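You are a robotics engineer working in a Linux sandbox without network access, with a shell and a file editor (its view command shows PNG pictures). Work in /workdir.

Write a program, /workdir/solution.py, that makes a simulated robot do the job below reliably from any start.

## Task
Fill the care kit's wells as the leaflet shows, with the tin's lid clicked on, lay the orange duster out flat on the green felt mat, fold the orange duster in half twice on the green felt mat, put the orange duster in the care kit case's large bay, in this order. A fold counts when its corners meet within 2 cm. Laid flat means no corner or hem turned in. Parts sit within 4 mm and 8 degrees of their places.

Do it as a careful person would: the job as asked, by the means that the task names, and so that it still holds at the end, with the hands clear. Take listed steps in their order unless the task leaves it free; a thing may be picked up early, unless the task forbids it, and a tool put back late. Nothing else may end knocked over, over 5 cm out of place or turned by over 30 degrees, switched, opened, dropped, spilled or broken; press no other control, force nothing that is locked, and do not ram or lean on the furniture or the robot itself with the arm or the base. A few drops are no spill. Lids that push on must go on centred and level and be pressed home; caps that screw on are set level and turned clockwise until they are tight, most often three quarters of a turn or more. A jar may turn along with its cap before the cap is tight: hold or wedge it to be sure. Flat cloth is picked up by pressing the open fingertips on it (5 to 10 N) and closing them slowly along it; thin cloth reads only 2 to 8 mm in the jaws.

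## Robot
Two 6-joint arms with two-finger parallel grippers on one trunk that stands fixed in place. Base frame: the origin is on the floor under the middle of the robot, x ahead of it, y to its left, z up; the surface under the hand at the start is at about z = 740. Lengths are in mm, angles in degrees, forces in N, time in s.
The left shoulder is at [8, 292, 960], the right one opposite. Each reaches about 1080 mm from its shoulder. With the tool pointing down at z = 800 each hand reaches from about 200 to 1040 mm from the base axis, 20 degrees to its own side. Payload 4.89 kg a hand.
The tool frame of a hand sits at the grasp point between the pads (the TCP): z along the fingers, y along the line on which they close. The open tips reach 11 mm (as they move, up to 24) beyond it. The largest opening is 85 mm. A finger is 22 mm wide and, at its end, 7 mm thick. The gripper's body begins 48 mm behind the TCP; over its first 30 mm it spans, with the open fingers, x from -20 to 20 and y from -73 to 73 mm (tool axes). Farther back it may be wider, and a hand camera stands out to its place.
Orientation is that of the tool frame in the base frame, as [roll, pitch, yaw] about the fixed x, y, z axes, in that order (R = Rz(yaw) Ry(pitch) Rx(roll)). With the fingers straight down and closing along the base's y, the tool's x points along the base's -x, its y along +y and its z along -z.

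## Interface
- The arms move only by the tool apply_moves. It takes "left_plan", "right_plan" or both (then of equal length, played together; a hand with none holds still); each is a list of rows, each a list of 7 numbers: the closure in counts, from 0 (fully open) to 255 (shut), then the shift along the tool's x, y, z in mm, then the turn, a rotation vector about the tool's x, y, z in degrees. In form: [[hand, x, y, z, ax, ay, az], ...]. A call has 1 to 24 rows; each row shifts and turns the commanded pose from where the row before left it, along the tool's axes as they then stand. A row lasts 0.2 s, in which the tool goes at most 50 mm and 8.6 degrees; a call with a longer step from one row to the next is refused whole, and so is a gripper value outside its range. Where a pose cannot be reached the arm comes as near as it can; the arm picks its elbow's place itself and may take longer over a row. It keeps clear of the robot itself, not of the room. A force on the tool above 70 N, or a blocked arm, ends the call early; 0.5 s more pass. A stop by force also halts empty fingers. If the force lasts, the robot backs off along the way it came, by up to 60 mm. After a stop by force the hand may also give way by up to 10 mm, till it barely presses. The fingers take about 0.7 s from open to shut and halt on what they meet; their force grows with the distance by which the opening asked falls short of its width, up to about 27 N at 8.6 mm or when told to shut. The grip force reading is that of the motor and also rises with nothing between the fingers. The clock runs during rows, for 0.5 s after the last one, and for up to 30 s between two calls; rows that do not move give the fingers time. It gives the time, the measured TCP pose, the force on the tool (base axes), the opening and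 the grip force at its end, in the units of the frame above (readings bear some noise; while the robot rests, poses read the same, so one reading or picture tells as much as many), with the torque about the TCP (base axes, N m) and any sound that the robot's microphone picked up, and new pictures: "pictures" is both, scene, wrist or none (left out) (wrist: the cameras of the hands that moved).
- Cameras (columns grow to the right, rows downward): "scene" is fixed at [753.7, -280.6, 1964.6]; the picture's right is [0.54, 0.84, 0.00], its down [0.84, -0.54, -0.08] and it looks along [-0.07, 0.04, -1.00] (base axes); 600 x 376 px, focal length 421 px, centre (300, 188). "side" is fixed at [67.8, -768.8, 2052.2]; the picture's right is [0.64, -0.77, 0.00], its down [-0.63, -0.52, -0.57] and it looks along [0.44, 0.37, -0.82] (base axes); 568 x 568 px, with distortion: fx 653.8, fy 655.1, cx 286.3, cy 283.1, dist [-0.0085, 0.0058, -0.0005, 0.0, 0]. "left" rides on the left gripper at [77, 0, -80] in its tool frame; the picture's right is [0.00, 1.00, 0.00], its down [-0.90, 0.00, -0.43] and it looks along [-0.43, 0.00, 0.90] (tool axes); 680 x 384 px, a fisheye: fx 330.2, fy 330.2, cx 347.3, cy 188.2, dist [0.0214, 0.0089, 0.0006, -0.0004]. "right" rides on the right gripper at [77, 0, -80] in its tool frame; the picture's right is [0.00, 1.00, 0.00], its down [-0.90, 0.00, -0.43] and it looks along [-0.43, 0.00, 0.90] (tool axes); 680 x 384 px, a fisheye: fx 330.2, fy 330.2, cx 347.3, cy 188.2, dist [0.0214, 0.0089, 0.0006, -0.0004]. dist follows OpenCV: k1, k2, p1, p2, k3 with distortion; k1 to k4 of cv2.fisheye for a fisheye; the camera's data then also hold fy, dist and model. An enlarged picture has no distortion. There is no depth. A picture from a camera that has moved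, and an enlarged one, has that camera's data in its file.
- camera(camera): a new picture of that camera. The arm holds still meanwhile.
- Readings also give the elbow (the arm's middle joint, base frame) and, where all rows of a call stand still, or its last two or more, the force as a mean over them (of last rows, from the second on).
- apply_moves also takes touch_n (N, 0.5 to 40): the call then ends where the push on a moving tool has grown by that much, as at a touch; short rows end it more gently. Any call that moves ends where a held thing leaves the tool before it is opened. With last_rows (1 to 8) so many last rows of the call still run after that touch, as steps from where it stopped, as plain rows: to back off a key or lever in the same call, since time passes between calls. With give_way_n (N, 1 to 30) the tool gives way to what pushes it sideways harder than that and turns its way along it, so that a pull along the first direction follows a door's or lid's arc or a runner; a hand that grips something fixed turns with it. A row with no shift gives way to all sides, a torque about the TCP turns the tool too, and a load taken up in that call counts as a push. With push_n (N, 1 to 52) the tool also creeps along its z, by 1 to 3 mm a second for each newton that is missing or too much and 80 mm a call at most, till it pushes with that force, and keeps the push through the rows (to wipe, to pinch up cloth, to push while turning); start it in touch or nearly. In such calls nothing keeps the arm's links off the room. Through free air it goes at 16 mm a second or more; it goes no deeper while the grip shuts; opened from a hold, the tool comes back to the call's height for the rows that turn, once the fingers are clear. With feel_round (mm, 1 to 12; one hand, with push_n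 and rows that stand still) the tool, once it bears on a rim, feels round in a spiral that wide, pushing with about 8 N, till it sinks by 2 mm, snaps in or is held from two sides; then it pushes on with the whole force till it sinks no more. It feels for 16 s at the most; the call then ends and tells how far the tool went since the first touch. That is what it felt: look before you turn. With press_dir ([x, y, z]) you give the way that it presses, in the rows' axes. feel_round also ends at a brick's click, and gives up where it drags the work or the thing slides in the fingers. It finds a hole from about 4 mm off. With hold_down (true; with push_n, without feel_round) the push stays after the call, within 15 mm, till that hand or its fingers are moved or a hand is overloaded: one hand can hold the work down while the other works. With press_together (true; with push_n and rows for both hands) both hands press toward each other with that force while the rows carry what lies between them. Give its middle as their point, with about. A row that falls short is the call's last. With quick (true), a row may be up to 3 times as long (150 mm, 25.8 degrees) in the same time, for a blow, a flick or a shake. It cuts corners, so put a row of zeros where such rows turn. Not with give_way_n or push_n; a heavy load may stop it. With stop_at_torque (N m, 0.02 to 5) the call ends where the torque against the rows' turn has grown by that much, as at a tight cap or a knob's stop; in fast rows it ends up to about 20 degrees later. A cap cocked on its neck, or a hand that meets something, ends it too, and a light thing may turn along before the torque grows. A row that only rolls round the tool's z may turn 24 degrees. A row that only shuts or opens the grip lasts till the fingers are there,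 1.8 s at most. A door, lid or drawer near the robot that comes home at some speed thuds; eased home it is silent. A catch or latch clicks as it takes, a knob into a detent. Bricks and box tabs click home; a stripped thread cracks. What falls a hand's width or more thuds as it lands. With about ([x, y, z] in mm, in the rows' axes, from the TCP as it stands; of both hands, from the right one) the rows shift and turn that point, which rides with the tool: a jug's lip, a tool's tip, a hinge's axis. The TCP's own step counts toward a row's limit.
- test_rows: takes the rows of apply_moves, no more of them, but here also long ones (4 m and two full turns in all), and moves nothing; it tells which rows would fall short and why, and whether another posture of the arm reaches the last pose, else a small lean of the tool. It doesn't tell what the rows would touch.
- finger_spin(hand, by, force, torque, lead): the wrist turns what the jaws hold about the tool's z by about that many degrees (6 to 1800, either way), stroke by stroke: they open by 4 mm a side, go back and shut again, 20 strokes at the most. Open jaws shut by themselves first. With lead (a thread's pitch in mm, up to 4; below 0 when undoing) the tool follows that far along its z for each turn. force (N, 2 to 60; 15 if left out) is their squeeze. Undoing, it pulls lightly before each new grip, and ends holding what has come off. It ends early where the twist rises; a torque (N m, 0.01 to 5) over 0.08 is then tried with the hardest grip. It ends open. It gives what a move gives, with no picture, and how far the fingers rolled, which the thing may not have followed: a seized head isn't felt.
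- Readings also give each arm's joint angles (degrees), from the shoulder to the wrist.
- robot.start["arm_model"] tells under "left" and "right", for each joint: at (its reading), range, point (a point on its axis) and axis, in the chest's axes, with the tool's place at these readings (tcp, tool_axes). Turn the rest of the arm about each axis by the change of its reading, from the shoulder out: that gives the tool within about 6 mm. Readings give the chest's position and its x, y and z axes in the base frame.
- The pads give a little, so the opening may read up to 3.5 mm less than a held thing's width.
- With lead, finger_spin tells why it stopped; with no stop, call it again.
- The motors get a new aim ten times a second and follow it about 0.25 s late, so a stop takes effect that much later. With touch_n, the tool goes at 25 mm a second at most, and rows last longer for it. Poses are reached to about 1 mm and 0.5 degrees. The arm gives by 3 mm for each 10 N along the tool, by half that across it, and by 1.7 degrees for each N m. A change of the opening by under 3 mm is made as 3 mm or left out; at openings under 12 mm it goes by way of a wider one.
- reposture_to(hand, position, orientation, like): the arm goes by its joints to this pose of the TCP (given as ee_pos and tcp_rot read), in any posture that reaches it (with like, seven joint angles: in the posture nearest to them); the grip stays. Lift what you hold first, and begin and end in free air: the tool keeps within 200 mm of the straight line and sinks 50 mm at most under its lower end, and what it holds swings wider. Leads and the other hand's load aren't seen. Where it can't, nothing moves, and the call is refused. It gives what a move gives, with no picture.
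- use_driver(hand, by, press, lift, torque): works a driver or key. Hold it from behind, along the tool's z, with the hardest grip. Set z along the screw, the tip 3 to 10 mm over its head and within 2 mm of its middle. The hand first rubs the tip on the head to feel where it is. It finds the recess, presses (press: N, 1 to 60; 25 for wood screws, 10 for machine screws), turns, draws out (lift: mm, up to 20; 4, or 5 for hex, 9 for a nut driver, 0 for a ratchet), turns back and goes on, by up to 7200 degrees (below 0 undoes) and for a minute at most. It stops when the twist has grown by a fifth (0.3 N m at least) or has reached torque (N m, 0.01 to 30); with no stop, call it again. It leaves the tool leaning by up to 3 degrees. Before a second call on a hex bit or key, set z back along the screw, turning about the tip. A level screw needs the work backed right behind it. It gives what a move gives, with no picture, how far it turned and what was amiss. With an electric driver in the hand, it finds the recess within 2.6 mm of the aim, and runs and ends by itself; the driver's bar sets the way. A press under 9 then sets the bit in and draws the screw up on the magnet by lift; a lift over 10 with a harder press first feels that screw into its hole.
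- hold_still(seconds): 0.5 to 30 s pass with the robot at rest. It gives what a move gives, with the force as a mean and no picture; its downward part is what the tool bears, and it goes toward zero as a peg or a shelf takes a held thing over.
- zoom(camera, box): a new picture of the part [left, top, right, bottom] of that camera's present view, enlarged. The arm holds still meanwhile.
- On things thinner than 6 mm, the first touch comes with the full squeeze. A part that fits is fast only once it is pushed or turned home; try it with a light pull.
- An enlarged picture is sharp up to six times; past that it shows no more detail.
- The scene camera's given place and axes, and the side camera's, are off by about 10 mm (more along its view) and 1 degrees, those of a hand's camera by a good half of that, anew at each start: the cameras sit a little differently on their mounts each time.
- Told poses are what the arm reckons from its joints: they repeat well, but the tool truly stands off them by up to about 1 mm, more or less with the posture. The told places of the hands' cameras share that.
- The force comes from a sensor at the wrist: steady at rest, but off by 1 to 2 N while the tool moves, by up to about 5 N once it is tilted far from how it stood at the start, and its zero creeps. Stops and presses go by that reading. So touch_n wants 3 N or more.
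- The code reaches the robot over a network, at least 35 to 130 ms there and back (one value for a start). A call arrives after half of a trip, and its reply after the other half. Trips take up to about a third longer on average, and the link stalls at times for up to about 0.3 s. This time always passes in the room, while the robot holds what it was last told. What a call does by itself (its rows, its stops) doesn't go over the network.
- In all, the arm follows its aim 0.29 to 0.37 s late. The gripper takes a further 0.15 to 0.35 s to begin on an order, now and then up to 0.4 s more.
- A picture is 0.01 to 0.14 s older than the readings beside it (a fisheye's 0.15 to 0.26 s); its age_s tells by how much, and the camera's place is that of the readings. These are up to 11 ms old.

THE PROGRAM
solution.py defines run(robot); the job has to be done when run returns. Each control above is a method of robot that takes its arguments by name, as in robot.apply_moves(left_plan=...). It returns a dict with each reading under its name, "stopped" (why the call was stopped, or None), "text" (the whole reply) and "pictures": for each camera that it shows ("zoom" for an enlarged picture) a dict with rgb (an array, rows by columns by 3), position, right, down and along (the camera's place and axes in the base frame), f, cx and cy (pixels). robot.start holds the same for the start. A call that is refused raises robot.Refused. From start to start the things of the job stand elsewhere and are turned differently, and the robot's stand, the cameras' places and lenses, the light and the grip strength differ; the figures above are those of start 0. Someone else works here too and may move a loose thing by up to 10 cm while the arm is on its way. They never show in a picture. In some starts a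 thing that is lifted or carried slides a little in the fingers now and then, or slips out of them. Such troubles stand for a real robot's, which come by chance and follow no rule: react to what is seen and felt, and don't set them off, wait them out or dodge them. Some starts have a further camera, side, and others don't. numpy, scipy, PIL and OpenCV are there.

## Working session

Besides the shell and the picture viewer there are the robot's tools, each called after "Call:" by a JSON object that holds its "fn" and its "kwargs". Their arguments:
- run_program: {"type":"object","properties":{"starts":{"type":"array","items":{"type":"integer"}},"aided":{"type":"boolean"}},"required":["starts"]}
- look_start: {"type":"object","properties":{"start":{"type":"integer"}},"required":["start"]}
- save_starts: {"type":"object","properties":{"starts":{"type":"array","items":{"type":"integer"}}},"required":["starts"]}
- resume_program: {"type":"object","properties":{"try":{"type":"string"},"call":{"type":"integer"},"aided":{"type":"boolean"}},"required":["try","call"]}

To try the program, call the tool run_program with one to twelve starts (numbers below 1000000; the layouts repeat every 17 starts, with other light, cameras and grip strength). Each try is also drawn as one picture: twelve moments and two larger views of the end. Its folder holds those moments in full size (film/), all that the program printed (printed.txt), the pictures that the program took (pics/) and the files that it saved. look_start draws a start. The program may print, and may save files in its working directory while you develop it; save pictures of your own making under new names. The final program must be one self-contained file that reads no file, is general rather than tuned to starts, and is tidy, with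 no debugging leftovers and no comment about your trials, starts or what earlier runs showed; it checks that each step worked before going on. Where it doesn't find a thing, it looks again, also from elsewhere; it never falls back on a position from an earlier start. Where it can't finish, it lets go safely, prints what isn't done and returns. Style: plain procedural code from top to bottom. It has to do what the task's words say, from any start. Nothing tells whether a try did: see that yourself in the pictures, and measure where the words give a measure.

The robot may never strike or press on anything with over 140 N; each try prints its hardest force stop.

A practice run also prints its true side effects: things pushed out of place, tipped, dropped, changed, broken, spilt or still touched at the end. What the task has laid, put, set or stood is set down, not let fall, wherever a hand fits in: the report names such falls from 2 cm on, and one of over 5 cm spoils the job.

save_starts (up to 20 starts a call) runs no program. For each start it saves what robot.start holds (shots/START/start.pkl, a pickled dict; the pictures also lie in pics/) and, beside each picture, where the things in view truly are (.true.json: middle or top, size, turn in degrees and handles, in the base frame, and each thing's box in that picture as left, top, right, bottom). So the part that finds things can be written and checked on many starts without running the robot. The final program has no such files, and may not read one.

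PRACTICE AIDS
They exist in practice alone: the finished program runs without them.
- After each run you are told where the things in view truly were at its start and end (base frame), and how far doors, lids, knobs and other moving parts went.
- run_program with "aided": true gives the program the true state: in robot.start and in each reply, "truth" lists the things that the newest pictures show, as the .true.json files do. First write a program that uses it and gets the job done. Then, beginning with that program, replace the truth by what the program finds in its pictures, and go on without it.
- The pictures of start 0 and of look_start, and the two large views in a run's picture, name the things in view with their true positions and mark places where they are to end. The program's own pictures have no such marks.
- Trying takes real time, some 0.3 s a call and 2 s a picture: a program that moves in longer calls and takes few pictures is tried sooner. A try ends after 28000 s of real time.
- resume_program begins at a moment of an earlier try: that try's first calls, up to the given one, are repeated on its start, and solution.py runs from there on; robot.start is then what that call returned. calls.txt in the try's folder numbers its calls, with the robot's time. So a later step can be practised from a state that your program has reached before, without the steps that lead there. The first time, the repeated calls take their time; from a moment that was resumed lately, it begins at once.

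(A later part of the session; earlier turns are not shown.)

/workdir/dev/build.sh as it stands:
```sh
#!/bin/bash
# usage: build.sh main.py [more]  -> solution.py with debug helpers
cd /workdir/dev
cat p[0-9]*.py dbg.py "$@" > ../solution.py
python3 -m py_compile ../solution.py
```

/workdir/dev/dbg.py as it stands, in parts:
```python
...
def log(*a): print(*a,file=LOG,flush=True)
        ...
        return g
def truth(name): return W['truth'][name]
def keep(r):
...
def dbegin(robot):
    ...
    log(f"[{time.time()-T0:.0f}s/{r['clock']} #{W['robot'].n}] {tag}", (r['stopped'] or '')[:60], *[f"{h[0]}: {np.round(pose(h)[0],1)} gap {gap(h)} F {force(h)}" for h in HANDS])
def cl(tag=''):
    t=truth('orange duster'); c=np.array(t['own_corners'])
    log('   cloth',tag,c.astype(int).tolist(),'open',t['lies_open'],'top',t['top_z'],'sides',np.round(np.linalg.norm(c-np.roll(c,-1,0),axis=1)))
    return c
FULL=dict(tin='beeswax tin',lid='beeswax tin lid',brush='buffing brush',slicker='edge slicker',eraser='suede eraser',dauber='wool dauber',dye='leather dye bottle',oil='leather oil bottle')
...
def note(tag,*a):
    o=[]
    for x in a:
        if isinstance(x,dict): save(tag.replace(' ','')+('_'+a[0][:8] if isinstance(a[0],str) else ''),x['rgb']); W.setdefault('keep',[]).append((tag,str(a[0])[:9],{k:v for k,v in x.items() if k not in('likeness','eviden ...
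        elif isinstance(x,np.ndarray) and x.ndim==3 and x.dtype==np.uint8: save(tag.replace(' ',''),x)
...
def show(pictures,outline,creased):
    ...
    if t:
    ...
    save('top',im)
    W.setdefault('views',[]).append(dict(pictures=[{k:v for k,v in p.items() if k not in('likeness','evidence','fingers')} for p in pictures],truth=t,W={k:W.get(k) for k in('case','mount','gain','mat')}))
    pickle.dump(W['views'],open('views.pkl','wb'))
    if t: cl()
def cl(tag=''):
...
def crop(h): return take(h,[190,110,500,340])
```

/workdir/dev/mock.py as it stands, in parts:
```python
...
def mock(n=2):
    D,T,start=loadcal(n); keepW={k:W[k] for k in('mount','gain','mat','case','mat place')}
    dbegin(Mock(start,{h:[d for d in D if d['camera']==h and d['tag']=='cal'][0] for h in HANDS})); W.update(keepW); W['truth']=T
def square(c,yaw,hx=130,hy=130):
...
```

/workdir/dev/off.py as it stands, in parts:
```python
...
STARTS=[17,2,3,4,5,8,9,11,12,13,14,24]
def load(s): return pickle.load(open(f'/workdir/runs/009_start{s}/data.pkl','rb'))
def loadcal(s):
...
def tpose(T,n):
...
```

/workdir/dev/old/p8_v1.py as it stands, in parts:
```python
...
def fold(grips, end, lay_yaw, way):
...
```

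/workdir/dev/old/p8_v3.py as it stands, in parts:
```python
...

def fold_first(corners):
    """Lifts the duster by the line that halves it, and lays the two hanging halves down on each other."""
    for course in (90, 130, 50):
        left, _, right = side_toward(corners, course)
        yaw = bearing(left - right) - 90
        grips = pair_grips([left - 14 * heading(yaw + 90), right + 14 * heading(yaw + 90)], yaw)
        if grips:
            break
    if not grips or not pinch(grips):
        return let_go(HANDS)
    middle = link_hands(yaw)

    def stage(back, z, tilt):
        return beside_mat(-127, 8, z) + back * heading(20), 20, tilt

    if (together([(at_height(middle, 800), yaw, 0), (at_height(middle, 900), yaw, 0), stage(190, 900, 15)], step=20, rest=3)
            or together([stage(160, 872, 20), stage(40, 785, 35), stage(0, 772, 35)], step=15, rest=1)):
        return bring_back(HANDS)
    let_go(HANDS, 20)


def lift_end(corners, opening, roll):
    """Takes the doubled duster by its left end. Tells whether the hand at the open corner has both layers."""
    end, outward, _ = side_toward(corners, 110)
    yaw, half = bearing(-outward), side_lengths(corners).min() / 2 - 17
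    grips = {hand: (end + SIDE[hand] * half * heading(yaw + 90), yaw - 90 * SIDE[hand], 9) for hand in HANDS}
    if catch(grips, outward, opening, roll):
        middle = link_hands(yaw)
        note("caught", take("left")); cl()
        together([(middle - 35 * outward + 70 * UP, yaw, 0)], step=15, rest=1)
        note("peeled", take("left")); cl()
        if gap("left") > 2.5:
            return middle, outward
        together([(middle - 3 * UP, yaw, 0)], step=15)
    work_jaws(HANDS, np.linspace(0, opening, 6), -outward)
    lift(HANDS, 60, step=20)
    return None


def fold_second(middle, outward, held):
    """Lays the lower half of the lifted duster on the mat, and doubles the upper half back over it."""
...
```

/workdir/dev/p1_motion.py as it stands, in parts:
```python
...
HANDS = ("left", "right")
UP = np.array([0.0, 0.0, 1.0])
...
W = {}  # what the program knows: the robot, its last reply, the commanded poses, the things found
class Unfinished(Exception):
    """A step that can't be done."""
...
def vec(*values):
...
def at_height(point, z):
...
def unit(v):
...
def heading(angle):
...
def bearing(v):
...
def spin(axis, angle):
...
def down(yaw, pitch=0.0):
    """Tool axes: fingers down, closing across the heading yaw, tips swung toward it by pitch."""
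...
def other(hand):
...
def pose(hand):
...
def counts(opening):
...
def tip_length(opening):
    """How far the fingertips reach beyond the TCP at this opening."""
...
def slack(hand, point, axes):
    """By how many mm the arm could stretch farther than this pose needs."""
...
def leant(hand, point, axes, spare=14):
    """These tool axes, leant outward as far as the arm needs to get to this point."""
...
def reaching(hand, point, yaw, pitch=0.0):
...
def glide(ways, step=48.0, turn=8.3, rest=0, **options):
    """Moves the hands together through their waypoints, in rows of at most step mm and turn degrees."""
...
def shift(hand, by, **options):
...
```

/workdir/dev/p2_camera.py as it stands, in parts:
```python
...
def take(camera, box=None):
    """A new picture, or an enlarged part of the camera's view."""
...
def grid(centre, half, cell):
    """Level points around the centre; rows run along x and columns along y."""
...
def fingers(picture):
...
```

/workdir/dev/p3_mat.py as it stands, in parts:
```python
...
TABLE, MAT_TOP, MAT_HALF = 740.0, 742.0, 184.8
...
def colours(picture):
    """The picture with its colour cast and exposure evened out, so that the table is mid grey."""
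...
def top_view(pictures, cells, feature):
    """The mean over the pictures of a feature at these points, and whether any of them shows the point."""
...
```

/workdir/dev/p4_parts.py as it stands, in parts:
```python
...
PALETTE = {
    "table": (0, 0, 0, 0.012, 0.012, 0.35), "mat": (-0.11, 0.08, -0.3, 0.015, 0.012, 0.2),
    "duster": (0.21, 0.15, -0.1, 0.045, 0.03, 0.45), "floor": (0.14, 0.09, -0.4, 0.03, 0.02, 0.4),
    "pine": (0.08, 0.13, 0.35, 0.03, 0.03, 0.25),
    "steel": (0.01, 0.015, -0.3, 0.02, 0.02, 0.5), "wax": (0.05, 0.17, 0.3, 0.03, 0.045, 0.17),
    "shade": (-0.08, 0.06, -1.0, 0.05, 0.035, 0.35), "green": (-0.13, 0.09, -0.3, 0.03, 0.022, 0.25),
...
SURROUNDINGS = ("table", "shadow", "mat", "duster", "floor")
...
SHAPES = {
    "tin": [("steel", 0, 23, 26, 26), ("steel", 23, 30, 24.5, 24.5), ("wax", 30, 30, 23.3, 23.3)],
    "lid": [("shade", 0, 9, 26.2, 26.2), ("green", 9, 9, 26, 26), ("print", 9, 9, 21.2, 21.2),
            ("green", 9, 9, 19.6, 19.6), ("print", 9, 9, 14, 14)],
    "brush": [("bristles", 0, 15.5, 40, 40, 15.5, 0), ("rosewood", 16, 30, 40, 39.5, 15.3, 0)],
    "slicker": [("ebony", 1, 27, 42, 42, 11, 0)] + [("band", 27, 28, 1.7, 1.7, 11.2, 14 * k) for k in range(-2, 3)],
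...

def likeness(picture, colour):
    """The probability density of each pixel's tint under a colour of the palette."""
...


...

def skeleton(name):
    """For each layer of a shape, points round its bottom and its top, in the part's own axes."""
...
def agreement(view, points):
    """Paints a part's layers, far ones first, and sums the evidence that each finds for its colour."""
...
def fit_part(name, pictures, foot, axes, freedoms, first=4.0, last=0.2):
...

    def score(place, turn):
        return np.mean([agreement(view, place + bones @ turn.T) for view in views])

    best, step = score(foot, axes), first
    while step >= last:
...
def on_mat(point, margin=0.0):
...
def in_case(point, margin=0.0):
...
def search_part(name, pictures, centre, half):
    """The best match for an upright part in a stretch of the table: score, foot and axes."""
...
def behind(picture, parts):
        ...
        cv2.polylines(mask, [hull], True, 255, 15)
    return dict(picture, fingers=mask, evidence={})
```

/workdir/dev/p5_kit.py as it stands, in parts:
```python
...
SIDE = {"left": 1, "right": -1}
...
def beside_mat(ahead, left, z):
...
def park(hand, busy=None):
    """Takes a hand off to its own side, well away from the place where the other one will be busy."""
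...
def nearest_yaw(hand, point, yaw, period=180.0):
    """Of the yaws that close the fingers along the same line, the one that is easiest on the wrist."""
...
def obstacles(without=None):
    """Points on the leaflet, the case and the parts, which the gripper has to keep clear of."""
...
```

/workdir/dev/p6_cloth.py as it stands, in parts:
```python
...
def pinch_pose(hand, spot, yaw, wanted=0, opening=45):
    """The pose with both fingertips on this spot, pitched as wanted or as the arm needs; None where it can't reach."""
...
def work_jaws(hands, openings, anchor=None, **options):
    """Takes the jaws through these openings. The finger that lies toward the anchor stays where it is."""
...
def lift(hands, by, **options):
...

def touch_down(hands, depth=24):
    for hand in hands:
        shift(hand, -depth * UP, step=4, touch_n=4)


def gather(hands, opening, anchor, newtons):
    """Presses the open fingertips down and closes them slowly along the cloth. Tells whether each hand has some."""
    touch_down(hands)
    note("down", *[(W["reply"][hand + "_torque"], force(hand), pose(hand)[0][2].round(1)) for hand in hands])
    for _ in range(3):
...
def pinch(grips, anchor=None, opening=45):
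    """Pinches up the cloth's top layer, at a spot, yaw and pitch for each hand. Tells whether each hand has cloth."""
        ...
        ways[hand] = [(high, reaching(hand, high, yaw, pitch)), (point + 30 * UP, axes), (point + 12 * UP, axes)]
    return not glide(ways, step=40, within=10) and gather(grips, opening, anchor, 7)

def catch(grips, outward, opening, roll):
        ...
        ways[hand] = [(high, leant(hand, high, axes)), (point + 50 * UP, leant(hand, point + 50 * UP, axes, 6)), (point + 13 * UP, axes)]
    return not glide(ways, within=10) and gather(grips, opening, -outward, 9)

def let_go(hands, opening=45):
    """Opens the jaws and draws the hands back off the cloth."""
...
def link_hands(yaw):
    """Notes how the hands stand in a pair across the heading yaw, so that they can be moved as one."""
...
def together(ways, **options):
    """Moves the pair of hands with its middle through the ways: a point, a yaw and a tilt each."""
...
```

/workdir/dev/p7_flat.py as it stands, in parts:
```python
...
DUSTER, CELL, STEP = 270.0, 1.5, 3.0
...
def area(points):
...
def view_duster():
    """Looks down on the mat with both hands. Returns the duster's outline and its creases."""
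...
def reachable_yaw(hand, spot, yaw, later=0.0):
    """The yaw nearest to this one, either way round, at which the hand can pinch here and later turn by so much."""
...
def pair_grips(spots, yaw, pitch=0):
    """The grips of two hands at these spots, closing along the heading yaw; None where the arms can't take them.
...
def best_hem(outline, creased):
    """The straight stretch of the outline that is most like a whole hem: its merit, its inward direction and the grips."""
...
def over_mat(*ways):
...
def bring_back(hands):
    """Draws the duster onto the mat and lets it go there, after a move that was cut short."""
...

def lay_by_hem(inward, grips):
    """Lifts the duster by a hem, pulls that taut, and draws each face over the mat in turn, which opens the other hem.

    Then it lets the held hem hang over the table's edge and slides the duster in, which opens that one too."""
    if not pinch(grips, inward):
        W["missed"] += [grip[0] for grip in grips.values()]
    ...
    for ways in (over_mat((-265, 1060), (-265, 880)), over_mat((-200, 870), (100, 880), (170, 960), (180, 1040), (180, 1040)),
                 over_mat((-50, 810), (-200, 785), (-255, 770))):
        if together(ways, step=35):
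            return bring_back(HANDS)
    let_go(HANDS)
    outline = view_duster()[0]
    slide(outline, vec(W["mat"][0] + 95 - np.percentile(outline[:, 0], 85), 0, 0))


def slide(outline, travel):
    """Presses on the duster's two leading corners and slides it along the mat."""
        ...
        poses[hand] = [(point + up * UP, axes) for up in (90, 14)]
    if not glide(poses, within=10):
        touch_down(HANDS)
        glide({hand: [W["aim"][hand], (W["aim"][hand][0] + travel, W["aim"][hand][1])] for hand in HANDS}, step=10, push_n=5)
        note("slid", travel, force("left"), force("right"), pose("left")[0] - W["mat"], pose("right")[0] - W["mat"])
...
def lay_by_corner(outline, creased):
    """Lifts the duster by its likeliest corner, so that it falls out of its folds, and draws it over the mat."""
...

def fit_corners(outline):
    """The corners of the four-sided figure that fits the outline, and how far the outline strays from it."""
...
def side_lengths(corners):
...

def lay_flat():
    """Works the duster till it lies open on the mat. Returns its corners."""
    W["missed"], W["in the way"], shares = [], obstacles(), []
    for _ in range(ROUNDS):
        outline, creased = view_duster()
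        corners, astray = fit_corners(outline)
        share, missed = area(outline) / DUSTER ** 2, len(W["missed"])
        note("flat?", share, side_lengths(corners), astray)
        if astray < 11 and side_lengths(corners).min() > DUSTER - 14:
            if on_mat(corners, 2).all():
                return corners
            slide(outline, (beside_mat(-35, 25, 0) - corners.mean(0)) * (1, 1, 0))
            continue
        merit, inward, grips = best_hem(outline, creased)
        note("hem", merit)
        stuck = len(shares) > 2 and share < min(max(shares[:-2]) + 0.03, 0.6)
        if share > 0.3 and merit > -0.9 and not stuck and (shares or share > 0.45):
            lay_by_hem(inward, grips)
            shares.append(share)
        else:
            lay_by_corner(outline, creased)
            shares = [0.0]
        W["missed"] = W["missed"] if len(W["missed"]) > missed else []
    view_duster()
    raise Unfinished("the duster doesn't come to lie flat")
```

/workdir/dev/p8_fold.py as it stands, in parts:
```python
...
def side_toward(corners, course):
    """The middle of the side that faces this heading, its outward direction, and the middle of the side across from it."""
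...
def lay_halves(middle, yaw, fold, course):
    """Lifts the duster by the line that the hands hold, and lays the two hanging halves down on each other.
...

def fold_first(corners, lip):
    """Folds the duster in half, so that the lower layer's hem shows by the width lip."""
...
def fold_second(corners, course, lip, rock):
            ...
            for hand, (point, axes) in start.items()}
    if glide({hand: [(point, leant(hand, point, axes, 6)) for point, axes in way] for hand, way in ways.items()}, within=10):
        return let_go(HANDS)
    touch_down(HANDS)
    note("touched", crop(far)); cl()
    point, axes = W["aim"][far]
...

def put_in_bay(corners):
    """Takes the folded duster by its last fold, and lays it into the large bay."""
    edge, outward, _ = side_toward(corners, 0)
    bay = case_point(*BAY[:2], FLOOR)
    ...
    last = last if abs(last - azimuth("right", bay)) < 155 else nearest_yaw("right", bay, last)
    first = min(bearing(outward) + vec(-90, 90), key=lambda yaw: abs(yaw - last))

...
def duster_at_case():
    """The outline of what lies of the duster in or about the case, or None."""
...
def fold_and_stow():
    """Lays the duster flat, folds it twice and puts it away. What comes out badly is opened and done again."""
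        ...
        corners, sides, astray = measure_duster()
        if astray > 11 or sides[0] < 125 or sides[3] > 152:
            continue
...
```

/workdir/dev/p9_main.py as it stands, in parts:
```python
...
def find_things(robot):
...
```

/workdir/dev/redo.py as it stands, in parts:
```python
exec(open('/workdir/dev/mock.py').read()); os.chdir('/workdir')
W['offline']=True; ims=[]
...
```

```bash
cd /workdir/dev; cp p*.py old/ 2>/dev/null; mkdir -p old/v46; cp p[0-9]*.py dbg.py old/v46/
python3 - <<'E'
import re
def sub(f,a,b):
    s=open(f).read(); assert s.count(a)==1,(f,a,s.count(a)); open(f,'w').write(s.replace(a,b))
s=open('p4_parts.py').read()
i=s.index('def likeness('); j=s.index('def skeleton(')
s=s[:i]+'''def likeness(tints, colour):
    """The probability density of each tint under a colour of the palette."""
    return np.mean([(1 + np.square((tints - mean) / spread).sum(-1) / 8) ** -5.5 / spread.prod()
                    for mean, spread in np.float32(PALETTE[colour]).reshape(-1, 2, 3)], 0)


def evidence(picture, colour):
    """For each pixel, from -1 to 1: how much more it looks like this colour than like the surroundings."""
    if "evidence" not in picture:
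        red, green, blue = np.moveaxis(colours(picture), -1, 0)
        total = red + green + blue + 0.15
        tints = np.dstack([(red - green) / total, (green - blue) / total, np.log(total / 1.65)])
        likes = {name: likeness(tints, name) for name in PALETTE}
        shares = {name: 1 / 3 if name in SURROUNDINGS else 1 / 25 for name in PALETTE}
        rivals = 40 + sum(likes[name] * shares[name] for name in PALETTE)
        picture["evidence"] = {name: np.float16(np.clip(np.log(like / (rivals - like * shares[name])) / 3, -1, 1))
                               for name, like in likes.items()}
    return np.float32(picture["evidence"][colour]) * (fingers(picture) == 0)


'''+s[j:]
s=s.replace('return dict(picture, fingers=mask, evidence={})','return dict(picture, fingers=mask)')
open('p4_parts.py','w').write(s)
E
cat off.py | head -40; ls ../runs/039_start49 | head -30; grep -n "lid" ../runs/039_start49/log.txt | head -20
```

```text
import sys,pickle,glob,json,time
for f in sorted(glob.glob('/workdir/dev/p[0-9]*.py')): exec(open(f).read())
from PIL import Image
np.set_printoptions(suppress=True,linewidth=200,precision=2)
W['mount']={}; W['gain']={}
STARTS=[17,2,3,4,5,8,9,11,12,13,14,24]
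def load(s): return pickle.load(open(f'/workdir/runs/009_start{s}/data.pkl','rb'))
def loadcal(s):
    W.update(pickle.load(open(f'/workdir/dev/cal{s}.pkl','rb'))); return load(s)
def montage(ims,cols,out,scale=1):
    ims=[i if i.dtype==np.uint8 else np.clip(i*255,0,255).astype(np.uint8) for i in ims]
    h=max(i.shape[0] for i in ims); w=max(i.shape[1] for i in ims)
    rows=-(-len(ims)//cols); M=np.zeros((rows*h,cols*w,3),np.uint8)
    for k,i in enumerate(ims):
        if i.ndim==2: i=np.dstack([i]*3)
        M[k//cols*h:k//cols*h+i.shape[0],k%cols*w:k%cols*w+i.shape[1]]=i
    if scale!=1: M=cv2.resize(M,None,fx=scale,fy=scale,interpolation=cv2.INTER_AREA if scale<1 else cv2.INTER_CUBIC)
    Image.fromarray(M).save('/workdir/pics/'+out)
def truths(s):
    T={}
    for f in glob.glob(f'/workdir/shots/{s}/pics/*.true.json'):
        j=json.load(open(f))
        for t in (j if isinstance(j,list) else j.get('things',j)): T[t['name']]=t
    return T
W['base']={'left':vec(60,420,960),'right':vec(60,-420,960)}
FULL=dict(tin='beeswax tin',lid='beeswax tin lid',brush='buffing brush',slicker='edge slicker',eraser='suede eraser',dauber='wool dauber',dye='leather dye bottle',oil='leather oil bottle')
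def tpose(T,n):
    t=T[FULL[n]]; return vec(*t['centre'][:2],t['foot_top_z'][0]), t['yaw']+(90 if n=='eraser' else 0)
calls.txt
d01_fallen_lid.png
d02_fallen_lid.png
d03_fallen_lid.png
d04_fallen_lid.png
d05_fallen_lid.png
d06_fallen_lid.png
d07_fallen_lid.png
d08_fallen_lid.png
d09_fallen_lid.png
d10_fallen_lid.png
d11_fallen_lid.png
d12_fallen_lid.png
film
film.png
keep.pkl
log.txt
pics
printed.txt
solution.py
5:[147/57 #40] survey lid 0.12 [514.9 338.5 740. ] |  | gap 85.3 85.3 | true [516.0, 339.0, 744.0] 100.0 0
19:[272/110 #64] inspect lid 0.02 [515.7 339.9 740. ] |  | gap 85.3 85.3 | true [516.0, 339.0, 744.0] 100.0 0
20:[287/118 #68] fallen lid 0.18 [515.4 338.  740. ] [0. 0. 1.] |  | gap 85.3 85.3 | true [516.0, 339.0, 744.0] 100.0 0
21:[311/129 #74] fallen lid 0.23 [514.9 338.8 740. ] [0. 0. 1.] |  | gap 85.3 85.3 | true [516.0, 339.0, 744.0] 100.0 0
22:[328/140 #78] inspect lid 0.01 [516.3 339.7 740. ] |  | gap 85.3 85.3 | true [516.0, 339.0, 744.0] 100.0 0
23:[342/148 #82] fallen lid 0.16 [515.2 338.  740. ] [0. 0. 1.] |  | gap 85.3 85.3 | true [516.0, 339.0, 744.0] 100.0 0
24:[370/159 #88] fallen lid 0.22 [514.9 338.8 740. ] [0. 0. 1.] |  | gap 85.3 85.3 | true [516.0, 339.0, 744.0] 100.0 0
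25:[764/171 #92] inspect lid 0.01 [515.7 339.9 740. ] |  | gap 85.3 85.3 | true [516.0, 339.0, 744.0] 100.0 0
26:[777/181 #96] fallen lid 0.17 [514.9 338.3 740. ] [0. 0. 1.] |  | gap 85.3 85.3 | true [516.0, 339.0, 744.0] 100.0 0
27:[1229/224 #102] fallen lid 0.23 [514.9 338.8 740. ] [0. 0. 1.] |  | gap 85.3 85.3 | true [516.0, 339.0, 744.0] 100.0 0
28:[1243/236 #106] inspect lid 0.02 [515.8 339.5 740. ] |  | gap 85.3 85.3 | true [516.0, 339.0, 744.0] 100.0 0
29:[1256/244 #110] fallen lid 0.19 [514.9 338.5 740. ] [0. 0. 1.] |  | gap 85.3 85.3 | true [516.0, 339.0, 744.0] 100.0 0
30:[1279/257 #116] fallen lid 0.23 [514.9 338.8 740. ] [0. 0. 1.] |  | gap 85.3 85.3 | true [516.0, 339.0, 744.0] 100.0 0
31:[1294/269 #120] inspect lid 0.03 [515.9 339.8 740. ] |  | gap 85.3 85.3 | true [516.0, 339.0, 744.0] 100.0 0
32:[1309/278 #124] fallen lid 0.17 [514.9 338.3 740. ] [0. 0. 1.] |  | gap 85.3 85.3 | true [516.0, 339.0, 744.0] 100.0 0
33:[1331/290 #130] fallen lid 0.23 [514.9 338.5 740. ] [0. 0. 1.] |  | gap 85.3 85.3 | true [516.0, 339.0, 744.0] 100.0 0
34:[1346/302 #134] inspect lid 0.02 [515.9 339.8 740. ] |  | gap 85.3 85.3 | true [516.0, 339.0, 744.0] 100.0 0
35:[1360/310 #138] fallen lid 0.17 [514.9 338.  740. ] [0. 0. 1.] |  | gap 85.3 85.3 | true [516.0, 339.0, 744.0] 100.0 0
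36:[1381/323 #144] fallen lid 0.22 [514.9 338.8 740. ] [0. 0. 1.] |  | gap 85.3 85.3 | true [516.0, 339.0, 744.0] 100.0 0
37:UNFINISHED the lid can't be picked up
```

```bash
cd /workdir; grep -h "^\S* \S* \(survey\|inspect\|close\) " runs/039_start*/log.txt runs/015_start*/log.txt | awk '{k=$3" "$4; a[k]=a[k]" "$5} END{for(k in a) print k":"a[k]}' | sort | cut -c1-200; python3 - <<'E'
import pickle
K=pickle.load(open('/workdir/runs/039_start49/keep.pkl','rb')); print(len(K), K[0][0], K[0][2].keys(), K[0][3])
E
```

```text
close brush: 0.61 0.3 0.6 0.37 0.45 0.26 0.63 0.26 0.56 0.71 0.71 0.41 0.72 0.38 0.32 0.59 0.33 0.57 0.57 0.32 0.41 0.4 0.56 0.62 0.63 0.3 0.36 0.65 0.56
close dauber: 0.49 0.43 0.49 0.52 0.46 0.45 0.42 0.49 0.45 0.44 0.33 0.53 0.49 0.38 0.46 0.32 0.38 0.48 0.5 0.42
close dye: 0.42 0.29 0.42 0.25 0.37 0.23 0.41 0.27 0.4 0.32 0.37 0.25 0.24 0.26 0.43 0.19 0.43 0.28 0.42 0.28 0.47 0.44 0.45 0.18 0.32 0.46 0.45
close eraser: 0.84 0.9 0.85 0.89 0.85 0.84 0.9 0.8 0.88 0.0 0.88 0.83 0.85 0.87 0.9 0.68 0.92 0.89 0.93 0.88 0.9
close lid: 0.3 0.28 0.18 0.05 0.19 0.13 0.18 0.09 0.22 0.11 0.34 0.09 0.25 0.3 0.32 0.19 0.14 0.03 0.13 0.22 0.05 0.05 0.07 0.03 0.32 0.1 0.17 0.27
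close oil: 0.24 0.29 0.44 0.49 0.4 0.38 0.39 0.44 0.49 0.45 0.42 0.47 0.52 0.48 0.45 0.43 0.31 0.4 0.47
close slicker: 0.42 0.43 0.36 0.54 0.18 0.19 0.19 0.4 0.32 0.27 0.36 0.32 0.41 0.37 0.25 0.46 0.36 0.38 0.4 0.52 -1.0 0.3 0.39 0.32 0.37 0.16 0.25 0.13 0.22 0.34 0.44
close tin: 0.17 0.37 0.55 0.27 0.34 -1.0 0.21 0.38 0.28 0.56 0.57 0.56 0.29 0.46 0.42 0.4 0.31 0.41 0.41 0.29 0.07 0.41 0.22 0.51 0.44 0.46 0.33 0.41
inspect brush: 0.6 0.35 0.59 0.57 0.41 0.4 0.59 0.41 0.6 0.67 0.67 0.56 0.69 0.53 0.52 0.54 0.45 0.59 0.56 0.52 0.48 0.5 0.59 0.64 0.62 0.54 0.5 0.61 0.53
inspect dauber: 0.53 0.45 0.48 0.53 0.48 0.49 0.43 0.51 0.48 0.47 0.36 0.54 0.48 0.39 0.47 0.32 0.36 0.48 0.55 0.44
inspect dye: 0.41 0.25 0.35 0.26 0.27 0.2 0.38 0.26 0.36 0.29 0.34 0.25 0.32 0.27 0.41 0.19 0.42 0.28 0.4 0.26 0.44 0.42 0.43 0.18 0.26 0.43 0.41
inspect eraser: 0.84 0.91 0.83 0.86 0.89 0.86 0.88 0.84 0.86 0.85 0.88 0.85 0.81 0.84 0.89 0.91 0.76 0.9 0.87 0.92 0.89 0.91
inspect lid: 0.35 0.31 0.29 0.28 0.29 0.32 0.32 0.29 0.33 0.32 0.26 0.3 0.02 0.01 0.01 0.02 0.03 0.02 0.35 0.27 0.3 -1.0 -0.44 -0.46 0.31 0.35 0.13 0.32 0.3 0.25 0.28 0.3 0.32 0.32 0.26 0.32 0.32
inspect oil: 0.3 0.32 0.42 0.49 0.43 0.33 0.45 0.43 0.51 0.52 0.45 0.47 0.53 0.47 0.44 0.44 0.3 0.38 0.49
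inspect slicker: 0.63 0.7 0.65 0.62 0.51 0.5 0.43 0.63 0.62 0.51 0.49 0.63 0.69 0.69 0.57 0.59 0.45 0.63 0.6 0.63 0.52 0.32 0.55 0.53 0.58 -0.35 0.65 0.43 0.5 0.27 0.36 0.52 0.51
inspect tin: 0.46 0.41 0.58 0.37 0.41 0.39 0.23 0.37 0.5 0.44 0.58 0.61 0.59 0.41 0.49 0.45 0.45 0.41 0.48 0.49 0.39 0.4 0.5 0.47 0.34 0.54 0.45 0.51 0.43 0.48
survey brush: 0.49 0.31 0.45 0.49 0.49 0.36 0.38 0.51 0.53 0.53 0.52 0.52 0.38 0.48 0.47 0.31 0.45 0.46 0.45 0.39 0.39 0.39 0.39 0.39 0.49 0.49 0.25 0.4 0.42 0.43 0.51 0.51 0.45 0.45
survey dauber: 0.41 0.43 0.44 0.45 0.41 0.44 0.28 -0.11 0.35 0.45 0.46 0.17 0.45 0.35 0.42 -0.58 0.32 0.45 0.44 0.43 0.43 0.43 0.41 0.45 0.44 0.46 0.46 0.46 0.46 0.47 0.45 0.45 0.45 0.47 0.46 0.47 0.4
survey dye: 0.31 0.28 0.36 0.28 0.32 0.33 0.16 0.32 0.3 0.28 0.29 0.23 0.24 0.32 0.18 0.37 0.37 0.41 0.34 0.37 0.36 0.36 0.37 0.35 0.41 0.35 0.35 0.36 0.35 0.36 0.42 0.33 0.34 0.35 0.35 0.4 0.35 0.36 
survey eraser: 0.63 0.65 0.75 0.62 0.7 0.71 0.73 0.71 0.71 -0.88 0.76 0.68 0.73 0.65 0.58 0.8 0.83 0.79 0.74 0.73 0.73 0.72 0.75 0.74 0.74 0.75 0.73 0.74 0.75 0.74 0.75 0.72 0.74 0.75 0.75 0.74 0.76 0
survey lid: 0.12 0.15 0.13 0.07 0.09 -0.45 0.17 0.14 0.06 0.06 0.18 0.17 0.03 0.07 0.12 0.1 0.17 0.15 0.15 0.0 0.0 0.0 -0.32 0.2 0.15 0.15 0.08 0.07 0.08 0.12 0.12 0.12
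survey oil: 0.23 0.24 0.28 0.24 0.26 0.25 0.25 0.23 0.24 0.24 0.26 0.28 0.25 0.17 0.34 0.28 0.28 0.37 0.32 0.33 0.32 0.32 0.33 0.31 0.31 0.31 0.31 0.31 0.33 0.31 0.31 0.3 0.31 0.32 0.32 0.3 0.31 0.31 
survey slicker: 0.4 0.47 0.19 0.38 0.31 0.3 0.33 0.35 0.34 0.29 0.29 0.2 0.12 0.42 0.29 0.45 0.49 0.18 0.3 0.31 0.32 0.31 0.28 -0.45 -0.41 -0.56 -0.45 -0.46 -0.45 -0.46 -0.41 -0.46 -0.4 -0.41 -0.46 0.
survey tin: 0.38 0.34 0.18 0.4 0.39 0.34 0.31 0.16 0.26 0.24 0.35 0.34 0.35 0.47 0.39 0.39 0.43 0.39 0.17 0.15 0.07 0.29 0.46 0.47 0.47 0.42 0.41 0.42
12 fallen dict_keys(['position', 'right', 'down', 'along', 'f', 'cx', 'cy', 'fy', 'dist', 'model', 'age_s', 'rgb', 'camera', 'gap']) {'case': array([ 698.9215379 , -496.96465035,  739.784044  ,  117.6027455 ]), 'hold': (array([ 0.29814368,  0.        , 35.8       ]), array([[-1.,  0.,  0.],
       [ 0.,  1.,  0.],
       [ 0.,  0., -1.]])), 'mount': {'left': array([-2.76819272, -0.02662998, -0.42178709, -0.00915182,  0.295155  ,
        0.18017783]), 'right': array([-2.8666249 , -2.29611234,  0.15487069, -0.43440076,  0.06444532,
       -0.8433043 ])}, 'gain': {'left': array([0.0033557 , 0.00347222, 0.00367647]), 'right': array([0.00361011, 0.00373134, 0.00396825])}, 'mat': array([671.15475791, -79.457727  , 742.        ])}
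```

```bash
cd /workdir/dev; cat > /tmp/g.py <<'E'
exec(open('/workdir/dev/off.py').read())
import os
for f in sorted(glob.glob('/workdir/runs/039_start*/keep.pkl')):
    K=pickle.load(open(f,'rb')) or []
    print(f.split('/')[3],len(K),[(k[0],k[1]) for k in K][:6])
K=pickle.load(open('/workdir/runs/039_start49/keep.pkl','rb'))
base=PALETTE['green']
for extra in ((),(-0.18,0.13,-0.48,0.025,0.02,0.2),(-0.17,0.125,-0.45,0.022,0.018,0.2)):
    PALETTE['green']=base+extra
    out=[]
    for k in K[:2]:
        W.update(k[3]); p=dict(k[2]); t=time.time()
        s,foot,axes=search_part('lid',[p],vec(516,339,740),130); out.append((round(s,2),foot.round(1),round(time.time()-t,1)))
    for n in STARTS[:8]:
        D,T,start=loadcal(n); pics=[dict(d) for d in D if d['camera']=='left' and d['tag']!='cal'][:5]
        s,foot,axes=search_part('lid',pics,tpose(T,'lid')[0],130); out.append((round(s,2),round(np.linalg.norm((foot-tpose(T,'lid')[0])[:2]),1)))
    print(extra,out)
E
python3 /tmp/g.py
```

```text
039_start35 0 []
039_start36 0 []
039_start38 0 []
039_start41 0 []
039_start43 7 [('LOST', 'brush'), ('fallen', 'brush'), ('fallen', 'brush'), ('LOST', 'brush'), ('fallen', 'brush'), ('fallen', 'brush')]
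039_start44 0 []
039_start47 13 [('LOST', 'tin'), ('fallen', 'tin'), ('fallen', 'tin'), ('LOST', 'slicker'), ('fallen', 'slicker'), ('fallen', 'slicker')]
039_start49 12 [('fallen', 'lid'), ('fallen', 'lid'), ('fallen', 'lid'), ('fallen', 'lid'), ('fallen', 'lid'), ('fallen', 'lid')]
039_start50 6 [('fallen', 'brush'), ('fallen', 'brush'), ('LOST', 'slicker'), ('fallen', 'slicker'), ('fallen', 'slicker'), ('half', '-2.940422')]
() [(np.float64(0.17), array([515. , 338.4, 740. ]), 0.3), (np.float64(0.14), array([515. , 339.4, 740. ]), 0.3), (np.float64(0.12), np.float64(1.6)), (np.float64(0.12), np.float64(1.0)), (np.float64(0.12), np.float64(1.0)), (np.float64(-0.42), np.float64(0.5)), (np.float64(0.1), np.float64(0.3)), (np.float64(0.14), np.float64(1.2)), (np.float64(0.11), np.float64(1.7)), (np.float64(0.1), np.float64(0.3))]
(-0.18, 0.13, -0.48, 0.025, 0.02, 0.2) [(np.float64(0.08), array([515.5, 338.4, 740. ]), 0.3), (np.float64(0.29), array([515. , 338.9, 740. ]), 0.3), (np.float64(0.18), np.float64(1.4)), (np.float64(0.06), np.float64(1.0)), (np.float64(0.13), np.float64(0.7)), (np.float64(-0.45), np.float64(1.0)), (np.float64(0.13), np.float64(0.3)), (np.float64(0.05), np.float64(1.2)), (np.float64(0.08), np.float64(1.7)), (np.float64(0.18), np.float64(0.3))]
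(-0.17, 0.125, -0.45, 0.022, 0.018, 0.2) [(np.float64(0.08), array([515. , 338.4, 740. ]), 0.3), (np.float64(0.29), array([515. , 338.9, 740. ]), 0.3), (np.float64(0.18), np.float64(1.4)), (np.float64(0.07), np.float64(1.0)), (np.float64(0.13), np.float64(0.7)), (np.float64(-0.45), np.float64(1.0)), (np.float64(0.13), np.float64(0.3)), (np.float64(0.06), np.float64(1.2)), (np.float64(0.09), np.float64(1.7)), (np.float64(0.17), np.float64(0.3))]
```

```bash
cd /workdir/dev
python3 - <<'E'
def sub(f,a,b):
    s=open(f).read(); assert s.count(a)==1,(f,a,s.count(a)); open(f,'w').write(s.replace(a,b))
sub('p4_parts.py','''    def score(place, turn):
        return np.mean([agreement(view, place + bones @ turn.T) for view in views])
''','''    def score(place, turn):
        allowance = 0.17 if name == "lid" else 0  # its green is close to the mat's, which weakens the evidence
        return allowance + np.mean([agreement(view, place + bones @ turn.T) for view in views])
''')

# ---- hem lay guard
sub('p7_flat.py','''                 over_mat((-50, 810), (-200, 785), (-255, 770))):
        if together(ways, step=35):
            return bring_back(HANDS)
    let_go(HANDS)
    outline = view_duster()[0]
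    slide(outline, vec(W["mat"][0] + 95 - np.percentile(outline[:, 0], 85), 0, 0))
''','''                 over_mat((-50, 810), (-140, 795), (-140, 795))):
        if together(ways, step=35):
            return bring_back(HANDS)
    long_enough = area_ahead() > 30000
    together(over_mat((-200, 785), (-255, 770)) if long_enough else over_mat((-150, 770)), step=35)
    let_go(HANDS)
    if long_enough:
        outline = view_duster()[0]
        slide(outline, vec(W["mat"][0] + 95 - np.percentile(outline[:, 0], 85), 0, 0))
''')
sub('p7_flat.py','''def lay_by_hem(inward, grips):
    """Lifts the duster by a hem, pulls that taut, and draws each face over the mat in turn, which opens the other hem.

    Then it lets the held hem hang over the table's edge and slides the duster in, which opens that one too."""
''','''def area_ahead():
    """How much of the mat ahead of the hands the duster covers, in square mm."""
    cells = grid(beside_mat(33, 35, MAT_TOP + 3), (140, 200), 4.0)
    pictures = [take(hand) for hand in HANDS]
    note("ahead", 16 * np.sum((top_view(pictures, cells, redness)[0] > 0.06) & ~in_case(cells, 10))); cl()
    return 16 * np.sum((top_view(pictures, cells, redness)[0] > 0.06) & ~in_case(cells, 10))


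def lay_by_hem(inward, grips):
    """Lifts the duster by a hem, pulls that taut, and draws each face over the mat in turn, which opens the other hem.

    If enough of it then lies on the mat to hold it there, it lets the held hem hang over the table's edge and slides
    the duster in, which opens that one too."""
''')

# ---- smoothing
sub('p7_flat.py','''def fit_corners(outline):''','''def smooth_corner(outline, corners):
    """Pins the duster with one finger, and strokes its bluntest corner outward with the other. Tells whether it could."""
    gaps = np.linalg.norm(outline - corners[:, None], axis=2).min(1)
    outward = unit(corners[gaps.argmax()] - corners.mean(0))
    spot = corners[gaps.argmax()] - (2 * gaps.max() + 16) * outward
    for hand in HANDS[::1 if spot[1] > 0 else -1]:
        yaw = reachable_yaw(hand, spot + 20 * outward, bearing(outward) + 90)
        found = yaw is not None and pinch_pose(hand, spot, yaw, 0, 12)
        if found:
            point, axes, pitch = found
            park(other(hand), spot)
            W["grip"][hand] = counts(12)
            high = at_height(point, 880)
            if not glide({hand: [(high, reaching(hand, high, yaw, pitch)), (point + 12 * UP, axes)]}, within=10):
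                touch_down([hand])
                work_jaws([hand], (12, 12, *np.arange(18, 73, 6), 72, 72), -outward, push_n=5)
            lift([hand], 70, step=25)
            note("smoothed", hand, gaps)
            return True
    return False


def fit_corners(outline):''')
s=open('p7_flat.py').read()
i=s.index('def lay_flat():')
s=s[:i]+'''def lay_flat():
    """Works the duster till it lies open on the mat. Returns its corners."""
    W["missed"], W["in the way"], shares, strokes = [], obstacles(), [], 0
    for _ in range(ROUNDS):
        outline, creased = view_duster()
        corners, astray = fit_corners(outline)
        share, missed = area(outline) / DUSTER ** 2, len(W["missed"])
        note("flat?", share, side_lengths(corners), astray)
        if side_lengths(corners).min() > DUSTER - 14 and astray < 28:
            if not on_mat(corners, 2).all():
                slide(outline, (beside_mat(-35, 25, 0) - corners.mean(0)) * (1, 1, 0))
                continue
            if astray < (11 if strokes < 6 else 19):
                return corners
            strokes += 1
            if strokes % 3 and smooth_corner(outline, corners):
                continue
        merit, inward, grips = best_hem(outline, creased)
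        note("hem", merit)
        stuck = len(shares) > 2 and share < min(max(shares[:-2]) + 0.03, 0.6)
        if share > 0.3 and merit > -0.9 and not stuck and (shares or share > 0.45):
            lay_by_hem(inward, grips)
            shares.append(share)
        else:
            lay_by_corner(outline, creased)
            shares = [0.0]
        W["missed"] = W["missed"] if len(W["missed"]) > missed else []
    view_duster()
    raise Unfinished("the duster doesn't come to lie flat")
'''
open('p7_flat.py','w').write(s)

s=open('p8_fold.py').read()
i=s.index('def fold_first('); j=s.index('def put_in_bay(')
s=s[:i]+'''def fold_first(corners):
    """Folds the duster in half, and lays it with the fold toward the robot."""
    for course in (90, 130, 50):
        left, _, right = side_toward(corners, course)
        yaw = bearing(left - right) - 90
        grips = pair_grips([left - 14 * heading(yaw + 90), right + 14 * heading(yaw + 90)], yaw)
        if grips:
            break
    if not grips or not pinch(grips):
        return let_go(HANDS)
    lay_halves(link_hands(yaw), yaw, beside_mat(-132, 10, 0), -15)


def tips_on(spot, axes):
    """The pose with the middle of the fingertips, 45 mm apart, on this spot of the doubled duster."""
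    return at_height(spot, MAT_TOP + 2 + 11 * abs(axes[2, 0])) - tip_length(45) * axes[:, 2], axes


def fold_second(corners):
    """Folds the doubled duster in half, with the right hand at its hems and the left one at its fold.

    A pinch takes only the layer that the fingertips touch. So the right hand first slides the upper hem back a little,
    and rocks its fingertips down onto the lower one."""
    hem, outward, crease = side_toward(corners, -15)
    start = {"right": tips_on(hem + 3 * outward, down(bearing(-outward))),
             "left": tips_on(crease + 15 * outward, down(bearing(outward), 16))}
    W["grip"].update(left=counts(45), right=counts(45))
    ways = {hand: [(point + up * UP - apart * SIDE[hand] * outward, axes) for up, apart in ((130, 20), (50, 0), (12, 0))]
            for hand, (point, axes) in start.items()}
    if glide({hand: [(point, leant(hand, point, axes, 6)) for point, axes in way] for hand, way in ways.items()}, within=10):
        return let_go(HANDS)
    touch_down(HANDS)
    note("touched", crop("right")); cl()
    point, axes = W["aim"]["right"]
    glide({"right": [(point, axes), (point - 19 * outward, axes)], "left": [W["aim"]["left"]] * 2}, step=3, push_n=6)
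    note("slid", crop("right"), pose("right")[0] - point); cl()
    point, rock = W["aim"]["right"][0], spin(np.cross(UP, outward), 11)
    pivot = point + tip_length(45) * axes[:, 2] + 4 * outward
    glide({"right": [(pivot + rock @ (point - pivot), rock @ axes)], "left": [W["aim"]["left"]]}, turn=3, rest=1, push_n=6)
    if not gather(HANDS, 45, None, 7):
        return let_go(HANDS)
    note("caught", crop("right")); cl()
    yaw = bearing(outward) + 90
    lay_halves(link_hands(yaw), yaw, beside_mat(-140, 30, 0), 10)


'''+s[j:]
s=s.replace('edge, outward, _ = side_toward(corners, 0)','edge, outward, _ = side_toward(corners, 190)')
s=s.replace('first = min(bearing(outward) + vec(-90, 90), key=lambda yaw: abs(yaw - last))','first = min((nearest_yaw("right", edge, bearing(outward) + turn, 360) for turn in (-90, 90)), key=lambda yaw: abs(yaw - last))')
s=s.replace('if astray > 11 or sides[0] < 125 or sides[3] > 152:','if astray > 14 or sides[0] < 122 or sides[3] > 152:')
open('p8_fold.py','w').write(s)

# gather no longer touches down itself
sub('p6_cloth.py','''    """Presses the open fingertips down and closes them slowly along the cloth. Tells whether each hand has some."""
    touch_down(hands)
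''','''    """Presses the open fingertips on the cloth and closes them slowly along it. Tells whether each hand has some."""
''')
sub('p6_cloth.py','''def touch_down(hands, depth=24):
    for hand in hands:
        shift(hand, -depth * UP, step=4, touch_n=4)
''','''def touch_down(ways):
    """Moves the hands through their waypoints, and lowers each from there till it touches. Tells whether they got there."""
    if glide(ways, step=40, within=10):
        return False
    for hand in ways:
        shift(hand, -24 * UP, step=4, touch_n=4)
    return True
''')
sub('p6_cloth.py','return not glide(ways, step=40, within=10) and gather(grips, opening, anchor, 7)','return touch_down(ways) and gather(grips, opening, anchor, 7)')
sub('p6_cloth.py','return not glide(ways, within=10) and gather(grips, opening, -outward, 9)','return touch_down(ways) and gather(grips, opening, -outward, 9)')
sub('p7_flat.py','''    if not glide(poses, within=10):
        touch_down(HANDS)
''','''    if touch_down(poses):
''')
sub('p7_flat.py','''            if not glide({hand: [(high, reaching(hand, high, yaw, pitch)), (point + 12 * UP, axes)]}, within=10):
                touch_down([hand])
''','''            if touch_down({hand: [(high, reaching(hand, high, yaw, pitch)), (point + 12 * UP, axes)]}):
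''')
sub('p8_fold.py','''    if glide({hand: [(point, leant(hand, point, axes, 6)) for point, axes in way] for hand, way in ways.items()}, within=10):
        return let_go(HANDS)
    touch_down(HANDS)
''','''    if not touch_down({hand: [(point, leant(hand, point, axes, 6)) for point, axes in way] for hand, way in ways.items()}):
        return let_go(HANDS)
''')

# dbg memory
sub('dbg.py',"W.setdefault('keep',[]).append((tag,","dump('keep',(tag,")
s=open('dbg.py').read()
s=s.replace("""    W.setdefault('views',[]).append(dict(pictures""","""    dump('view',dict(pictures""").replace("    pickle.dump(W['views'],open('views.pkl','wb'))\n","")
s=s.replace("def truth(name):","def dump(tag,o): pickle.dump(o,open(f\"{tag}{W.get('nsave',0):02d}.pkl\",'wb'))\ndef truth(name):")
s=s.replace("""def cl(tag=''):
    t=truth('orange duster'); c=np.array(t['own_corners'])
    log('   cloth',tag,(c-W""","""def cl(tag=''):
    if 'orange duster' not in W.get('truth',{}): return
    t=truth('orange duster'); c=np.array(t['own_corners'])
    log('   cloth',tag,(c-W""")
open('dbg.py','w').write(s)
E
grep -n "heading(yaw + 90)\|aside" old/v46/p8_fold.py | head; df -h /workdir | tail -1; du -sh /workdir/runs
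```

```text
32:        grips = pair_grips([end + lip / 2 * heading(yaw) + inset * heading(yaw + 90) for end, inset in ((left, -14), (right, 14))], yaw)
55:    ways = {hand: [(point + up * UP + aside * SIDE[hand] * heading(yaw + 90), axes) for up, aside in ((130, 20), (50, 0), (12, 0))]
/dev/vda        252G  5.0G   77G   7% /
3.3G	/workdir/runs
```

```bash
cd /workdir/dev; cat > c1.py <<'E'
ROUNDS=12; TRIES=1
def run(robot):
    dbegin(robot); log('wall',time.strftime('%X'))
    try:
        find_things(robot)
        fold_and_stow()
        log('ALL DONE')
    except Unfinished as e: log('UNFINISHED',e)
    except Exception:
        import traceback; log(traceback.format_exc())
    log('wall',time.strftime('%X'))
E
cat > /tmp/a.py <<'E'
exec(open('/workdir/dev/mock.py').read())
import glob, traceback
ROUNDS=3; TRIES=1
def show(*a): pass
def cl(*a): pass
def crop(*a): pass
mock(2)
n=0
for f in sorted(glob.glob('/workdir/runs/020_start*/views.pkl')):
    V=pickle.load(open(f,'rb'))
    for v in V[1:2]:
        W.update(v['W']); W['missed']=[]; W['mat place']=vec(*W['mat'],0)
        W['filled']=list(SHAPES); W['parts']={}
        W['robot'].r.pics={p['camera']:p for p in v['pictures']}
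        t=time.time()
        try:
            W["in the way"]=obstacles()
            outline,creased=view_duster()
            merit,inward,grips=best_hem(outline,creased)
            print(f.split('/')[3],W['mat'],round(area(outline)/270**2,2),round(merit,2),flush=True)
            if grips: lay_by_hem(inward,grips)
        except Exception: traceback.print_exc()
    n+=1
    for c in range(4):
        k,o=square(beside_mat(-35,25,745),5,135,135)
        o=o[np.linalg.norm(o-k[c],axis=1)>18]
        view_duster(); print('smooth',smooth_corner(o,k),end=' ')
    print('fold1');view_duster(); fold_first(k)
    k,o=square(beside_mat(-67,-7,745),-15,68,135)
    print('fold2');view_duster(); fold_second(k)
    k,o=square(beside_mat(-75,42,745),10,68,68)
    print('bay');view_duster(); put_in_bay(k); duster_at_case()
E
python3 /tmp/a.py 2>&1 | tr '\n' ';' | cut -c1-5000
```

```text
020_start0 [ 719.9 -180.7  742. ] 0.28 -0.66;REACH left [-26. -59.  13.] -3;REACH left [-26. -59.  13.] -3;REACH left [-26. -59.  13.] -3;REACH left [-26. -59.  13.] -3;REACH left [-26. -59.  16.] 1;smooth True smooth True smooth True smooth True fold1;fold2;bay;020_start1 [520.2  20.1 742. ] 0.37 -0.14;smooth True smooth True smooth True smooth True fold1;fold2;bay;020_start10 [ 769.6 -129.5  742. ] 0.42 0.21;smooth True smooth True smooth True smooth True fold1;fold2;bay;020_start13 [869.5 -28.9 742. ] 0.56 0.78;smooth True smooth True smooth True REACH right [ 90. -79.  15.] 2;REACH right [ 93. -81.  15.] 1;REACH right [ 95. -83.  15.] -1;REACH right [ 95. -83.  15.] -1;REACH right [ 95. -83.  15.] -1;REACH right [ 95. -83.  39.] 2;smooth True fold1;fold2;bay;020_start15 [669.9 -79.4 742. ] 0.36 -0.42;smooth True smooth True smooth True smooth True fold1;fold2;bay;020_start2 [ 720.4 -129.8  742.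 ] 0.37 -0.4;smooth True smooth True smooth True smooth True fold1;fold2;bay;020_start3 [ 720.4 -230.   742. ] 0.35 0.43;smooth True smooth True smooth True smooth True fold1;fold2;bay;020_start4 [ 870.3 -178.8  742. ] 0.26 -0.78;REACH right [ 60. 138.  16.] 1;REACH right [ 62. 140.  16.] -2;REACH right [ 64. 143.  16.] -5;REACH right [ 66. 145.  16.] -8;REACH right [ 68. 147.  16.] -10;REACH right [ 70. 150.  16.] -13;REACH right [ 70. 150.  16.] -13;REACH right [ 70. 150.  16.] -13;REACH right [ 70. 150.  39.] -5;REACH right [ 70. 150.  63.] 3;smooth True smooth True smooth True smooth True fold1;fold2;bay;020_start5 [769.3 -81.  742. ] 0.3 -0.72;smooth True smooth True smooth True smooth True fold1;fold2;bay;020_start6 [671.5 -31.6 742. ] 0.34 0.06;smooth True smooth True smooth True smooth True fold1;fold2;bay;020_start7 [819.9 -80.3 742. ] 0.47 -0.04;smooth True smooth True smooth True smooth True fold1;fold2;bay;020_start9 [ 770.1 -179.5  742. ] 0.45 0.54;smooth True smooth True smooth True smooth True fold1;fold2;bay;
```

```bash
cd /workdir/dev
python3 - <<'E'
s=open('p7_flat.py').read()
i=s.index('    for hand in HANDS[::1 if spot[1] > 0 else -1]:'); j=s.index('def fit_corners')
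s=s[:i]+'''    hand = max(HANDS, key=lambda hand: slack(hand, spot, down(0)))
    yaw = nearest_yaw(hand, spot, bearing(outward) + 90)
    ends = [pinch_pose(hand, spot + by * outward, yaw, 0, 12) for by in (0, 32)]
    found = all(ends) and pinch_pose(hand, spot, yaw, max(ends[0][2], ends[1][2], key=abs), 12)
    if not found:
        return False
    point, axes, pitch = found
    park(other(hand), spot)
    W["grip"][hand], high = counts(12), at_height(point, 880)
    if touch_down({hand: [(high, reaching(hand, high, yaw, pitch)), (point + 12 * UP, axes)]}):
        work_jaws([hand], (12, 12, *np.arange(18, 73, 6), 72, 72), -outward, push_n=5)
    lift([hand], 70, step=25)
    note("smoothed", hand, gaps)
    return True


'''+s[j:]
open('p7_flat.py','w').write(s)
E
python3 /tmp/a.py 2>&1 | tr '\n' ';' | cut -c1-3000; ./build.sh c1.py
```

```text
020_start0 [ 719.9 -180.7  742. ] 0.28 -0.66;REACH left [-26. -59.  13.] -3;REACH left [-26. -59.  13.] -3;REACH left [-26. -59.  13.] -3;REACH left [-26. -59.  13.] -3;REACH left [-26. -59.  16.] 1;smooth True smooth True smooth True smooth True fold1;fold2;bay;020_start1 [520.2  20.1 742. ] 0.37 -0.14;smooth True smooth True smooth True smooth True fold1;fold2;bay;020_start10 [ 769.6 -129.5  742. ] 0.42 0.21;smooth True smooth True smooth True smooth True fold1;fold2;bay;020_start13 [869.5 -28.9 742. ] 0.56 0.78;smooth True smooth True smooth True smooth True fold1;fold2;bay;020_start15 [669.9 -79.4 742. ] 0.36 -0.42;smooth True smooth True smooth True smooth True fold1;fold2;bay;020_start2 [ 720.4 -129.8  742. ] 0.37 -0.4;smooth True smooth True smooth True smooth True fold1;fold2;bay;020_start3 [ 720.4 -230.   742. ] 0.35 0.43;smooth True smooth True smooth True smooth True fold1;fold2;bay;020_start4 [ 870.3 -178.8  742.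 ] 0.26 -0.78;smooth False smooth True smooth True smooth True fold1;fold2;bay;020_start5 [769.3 -81.  742. ] 0.3 -0.72;smooth True smooth True smooth True smooth True fold1;fold2;bay;020_start6 [671.5 -31.6 742. ] 0.34 0.06;smooth True smooth True smooth True smooth True fold1;fold2;bay;020_start7 [819.9 -80.3 742. ] 0.47 -0.04;smooth True smooth True smooth True smooth True fold1;fold2;bay;020_start9 [ 770.1 -179.5  742. ] 0.45 0.54;smooth True smooth True smooth True smooth True fold1;fold2;bay;
```

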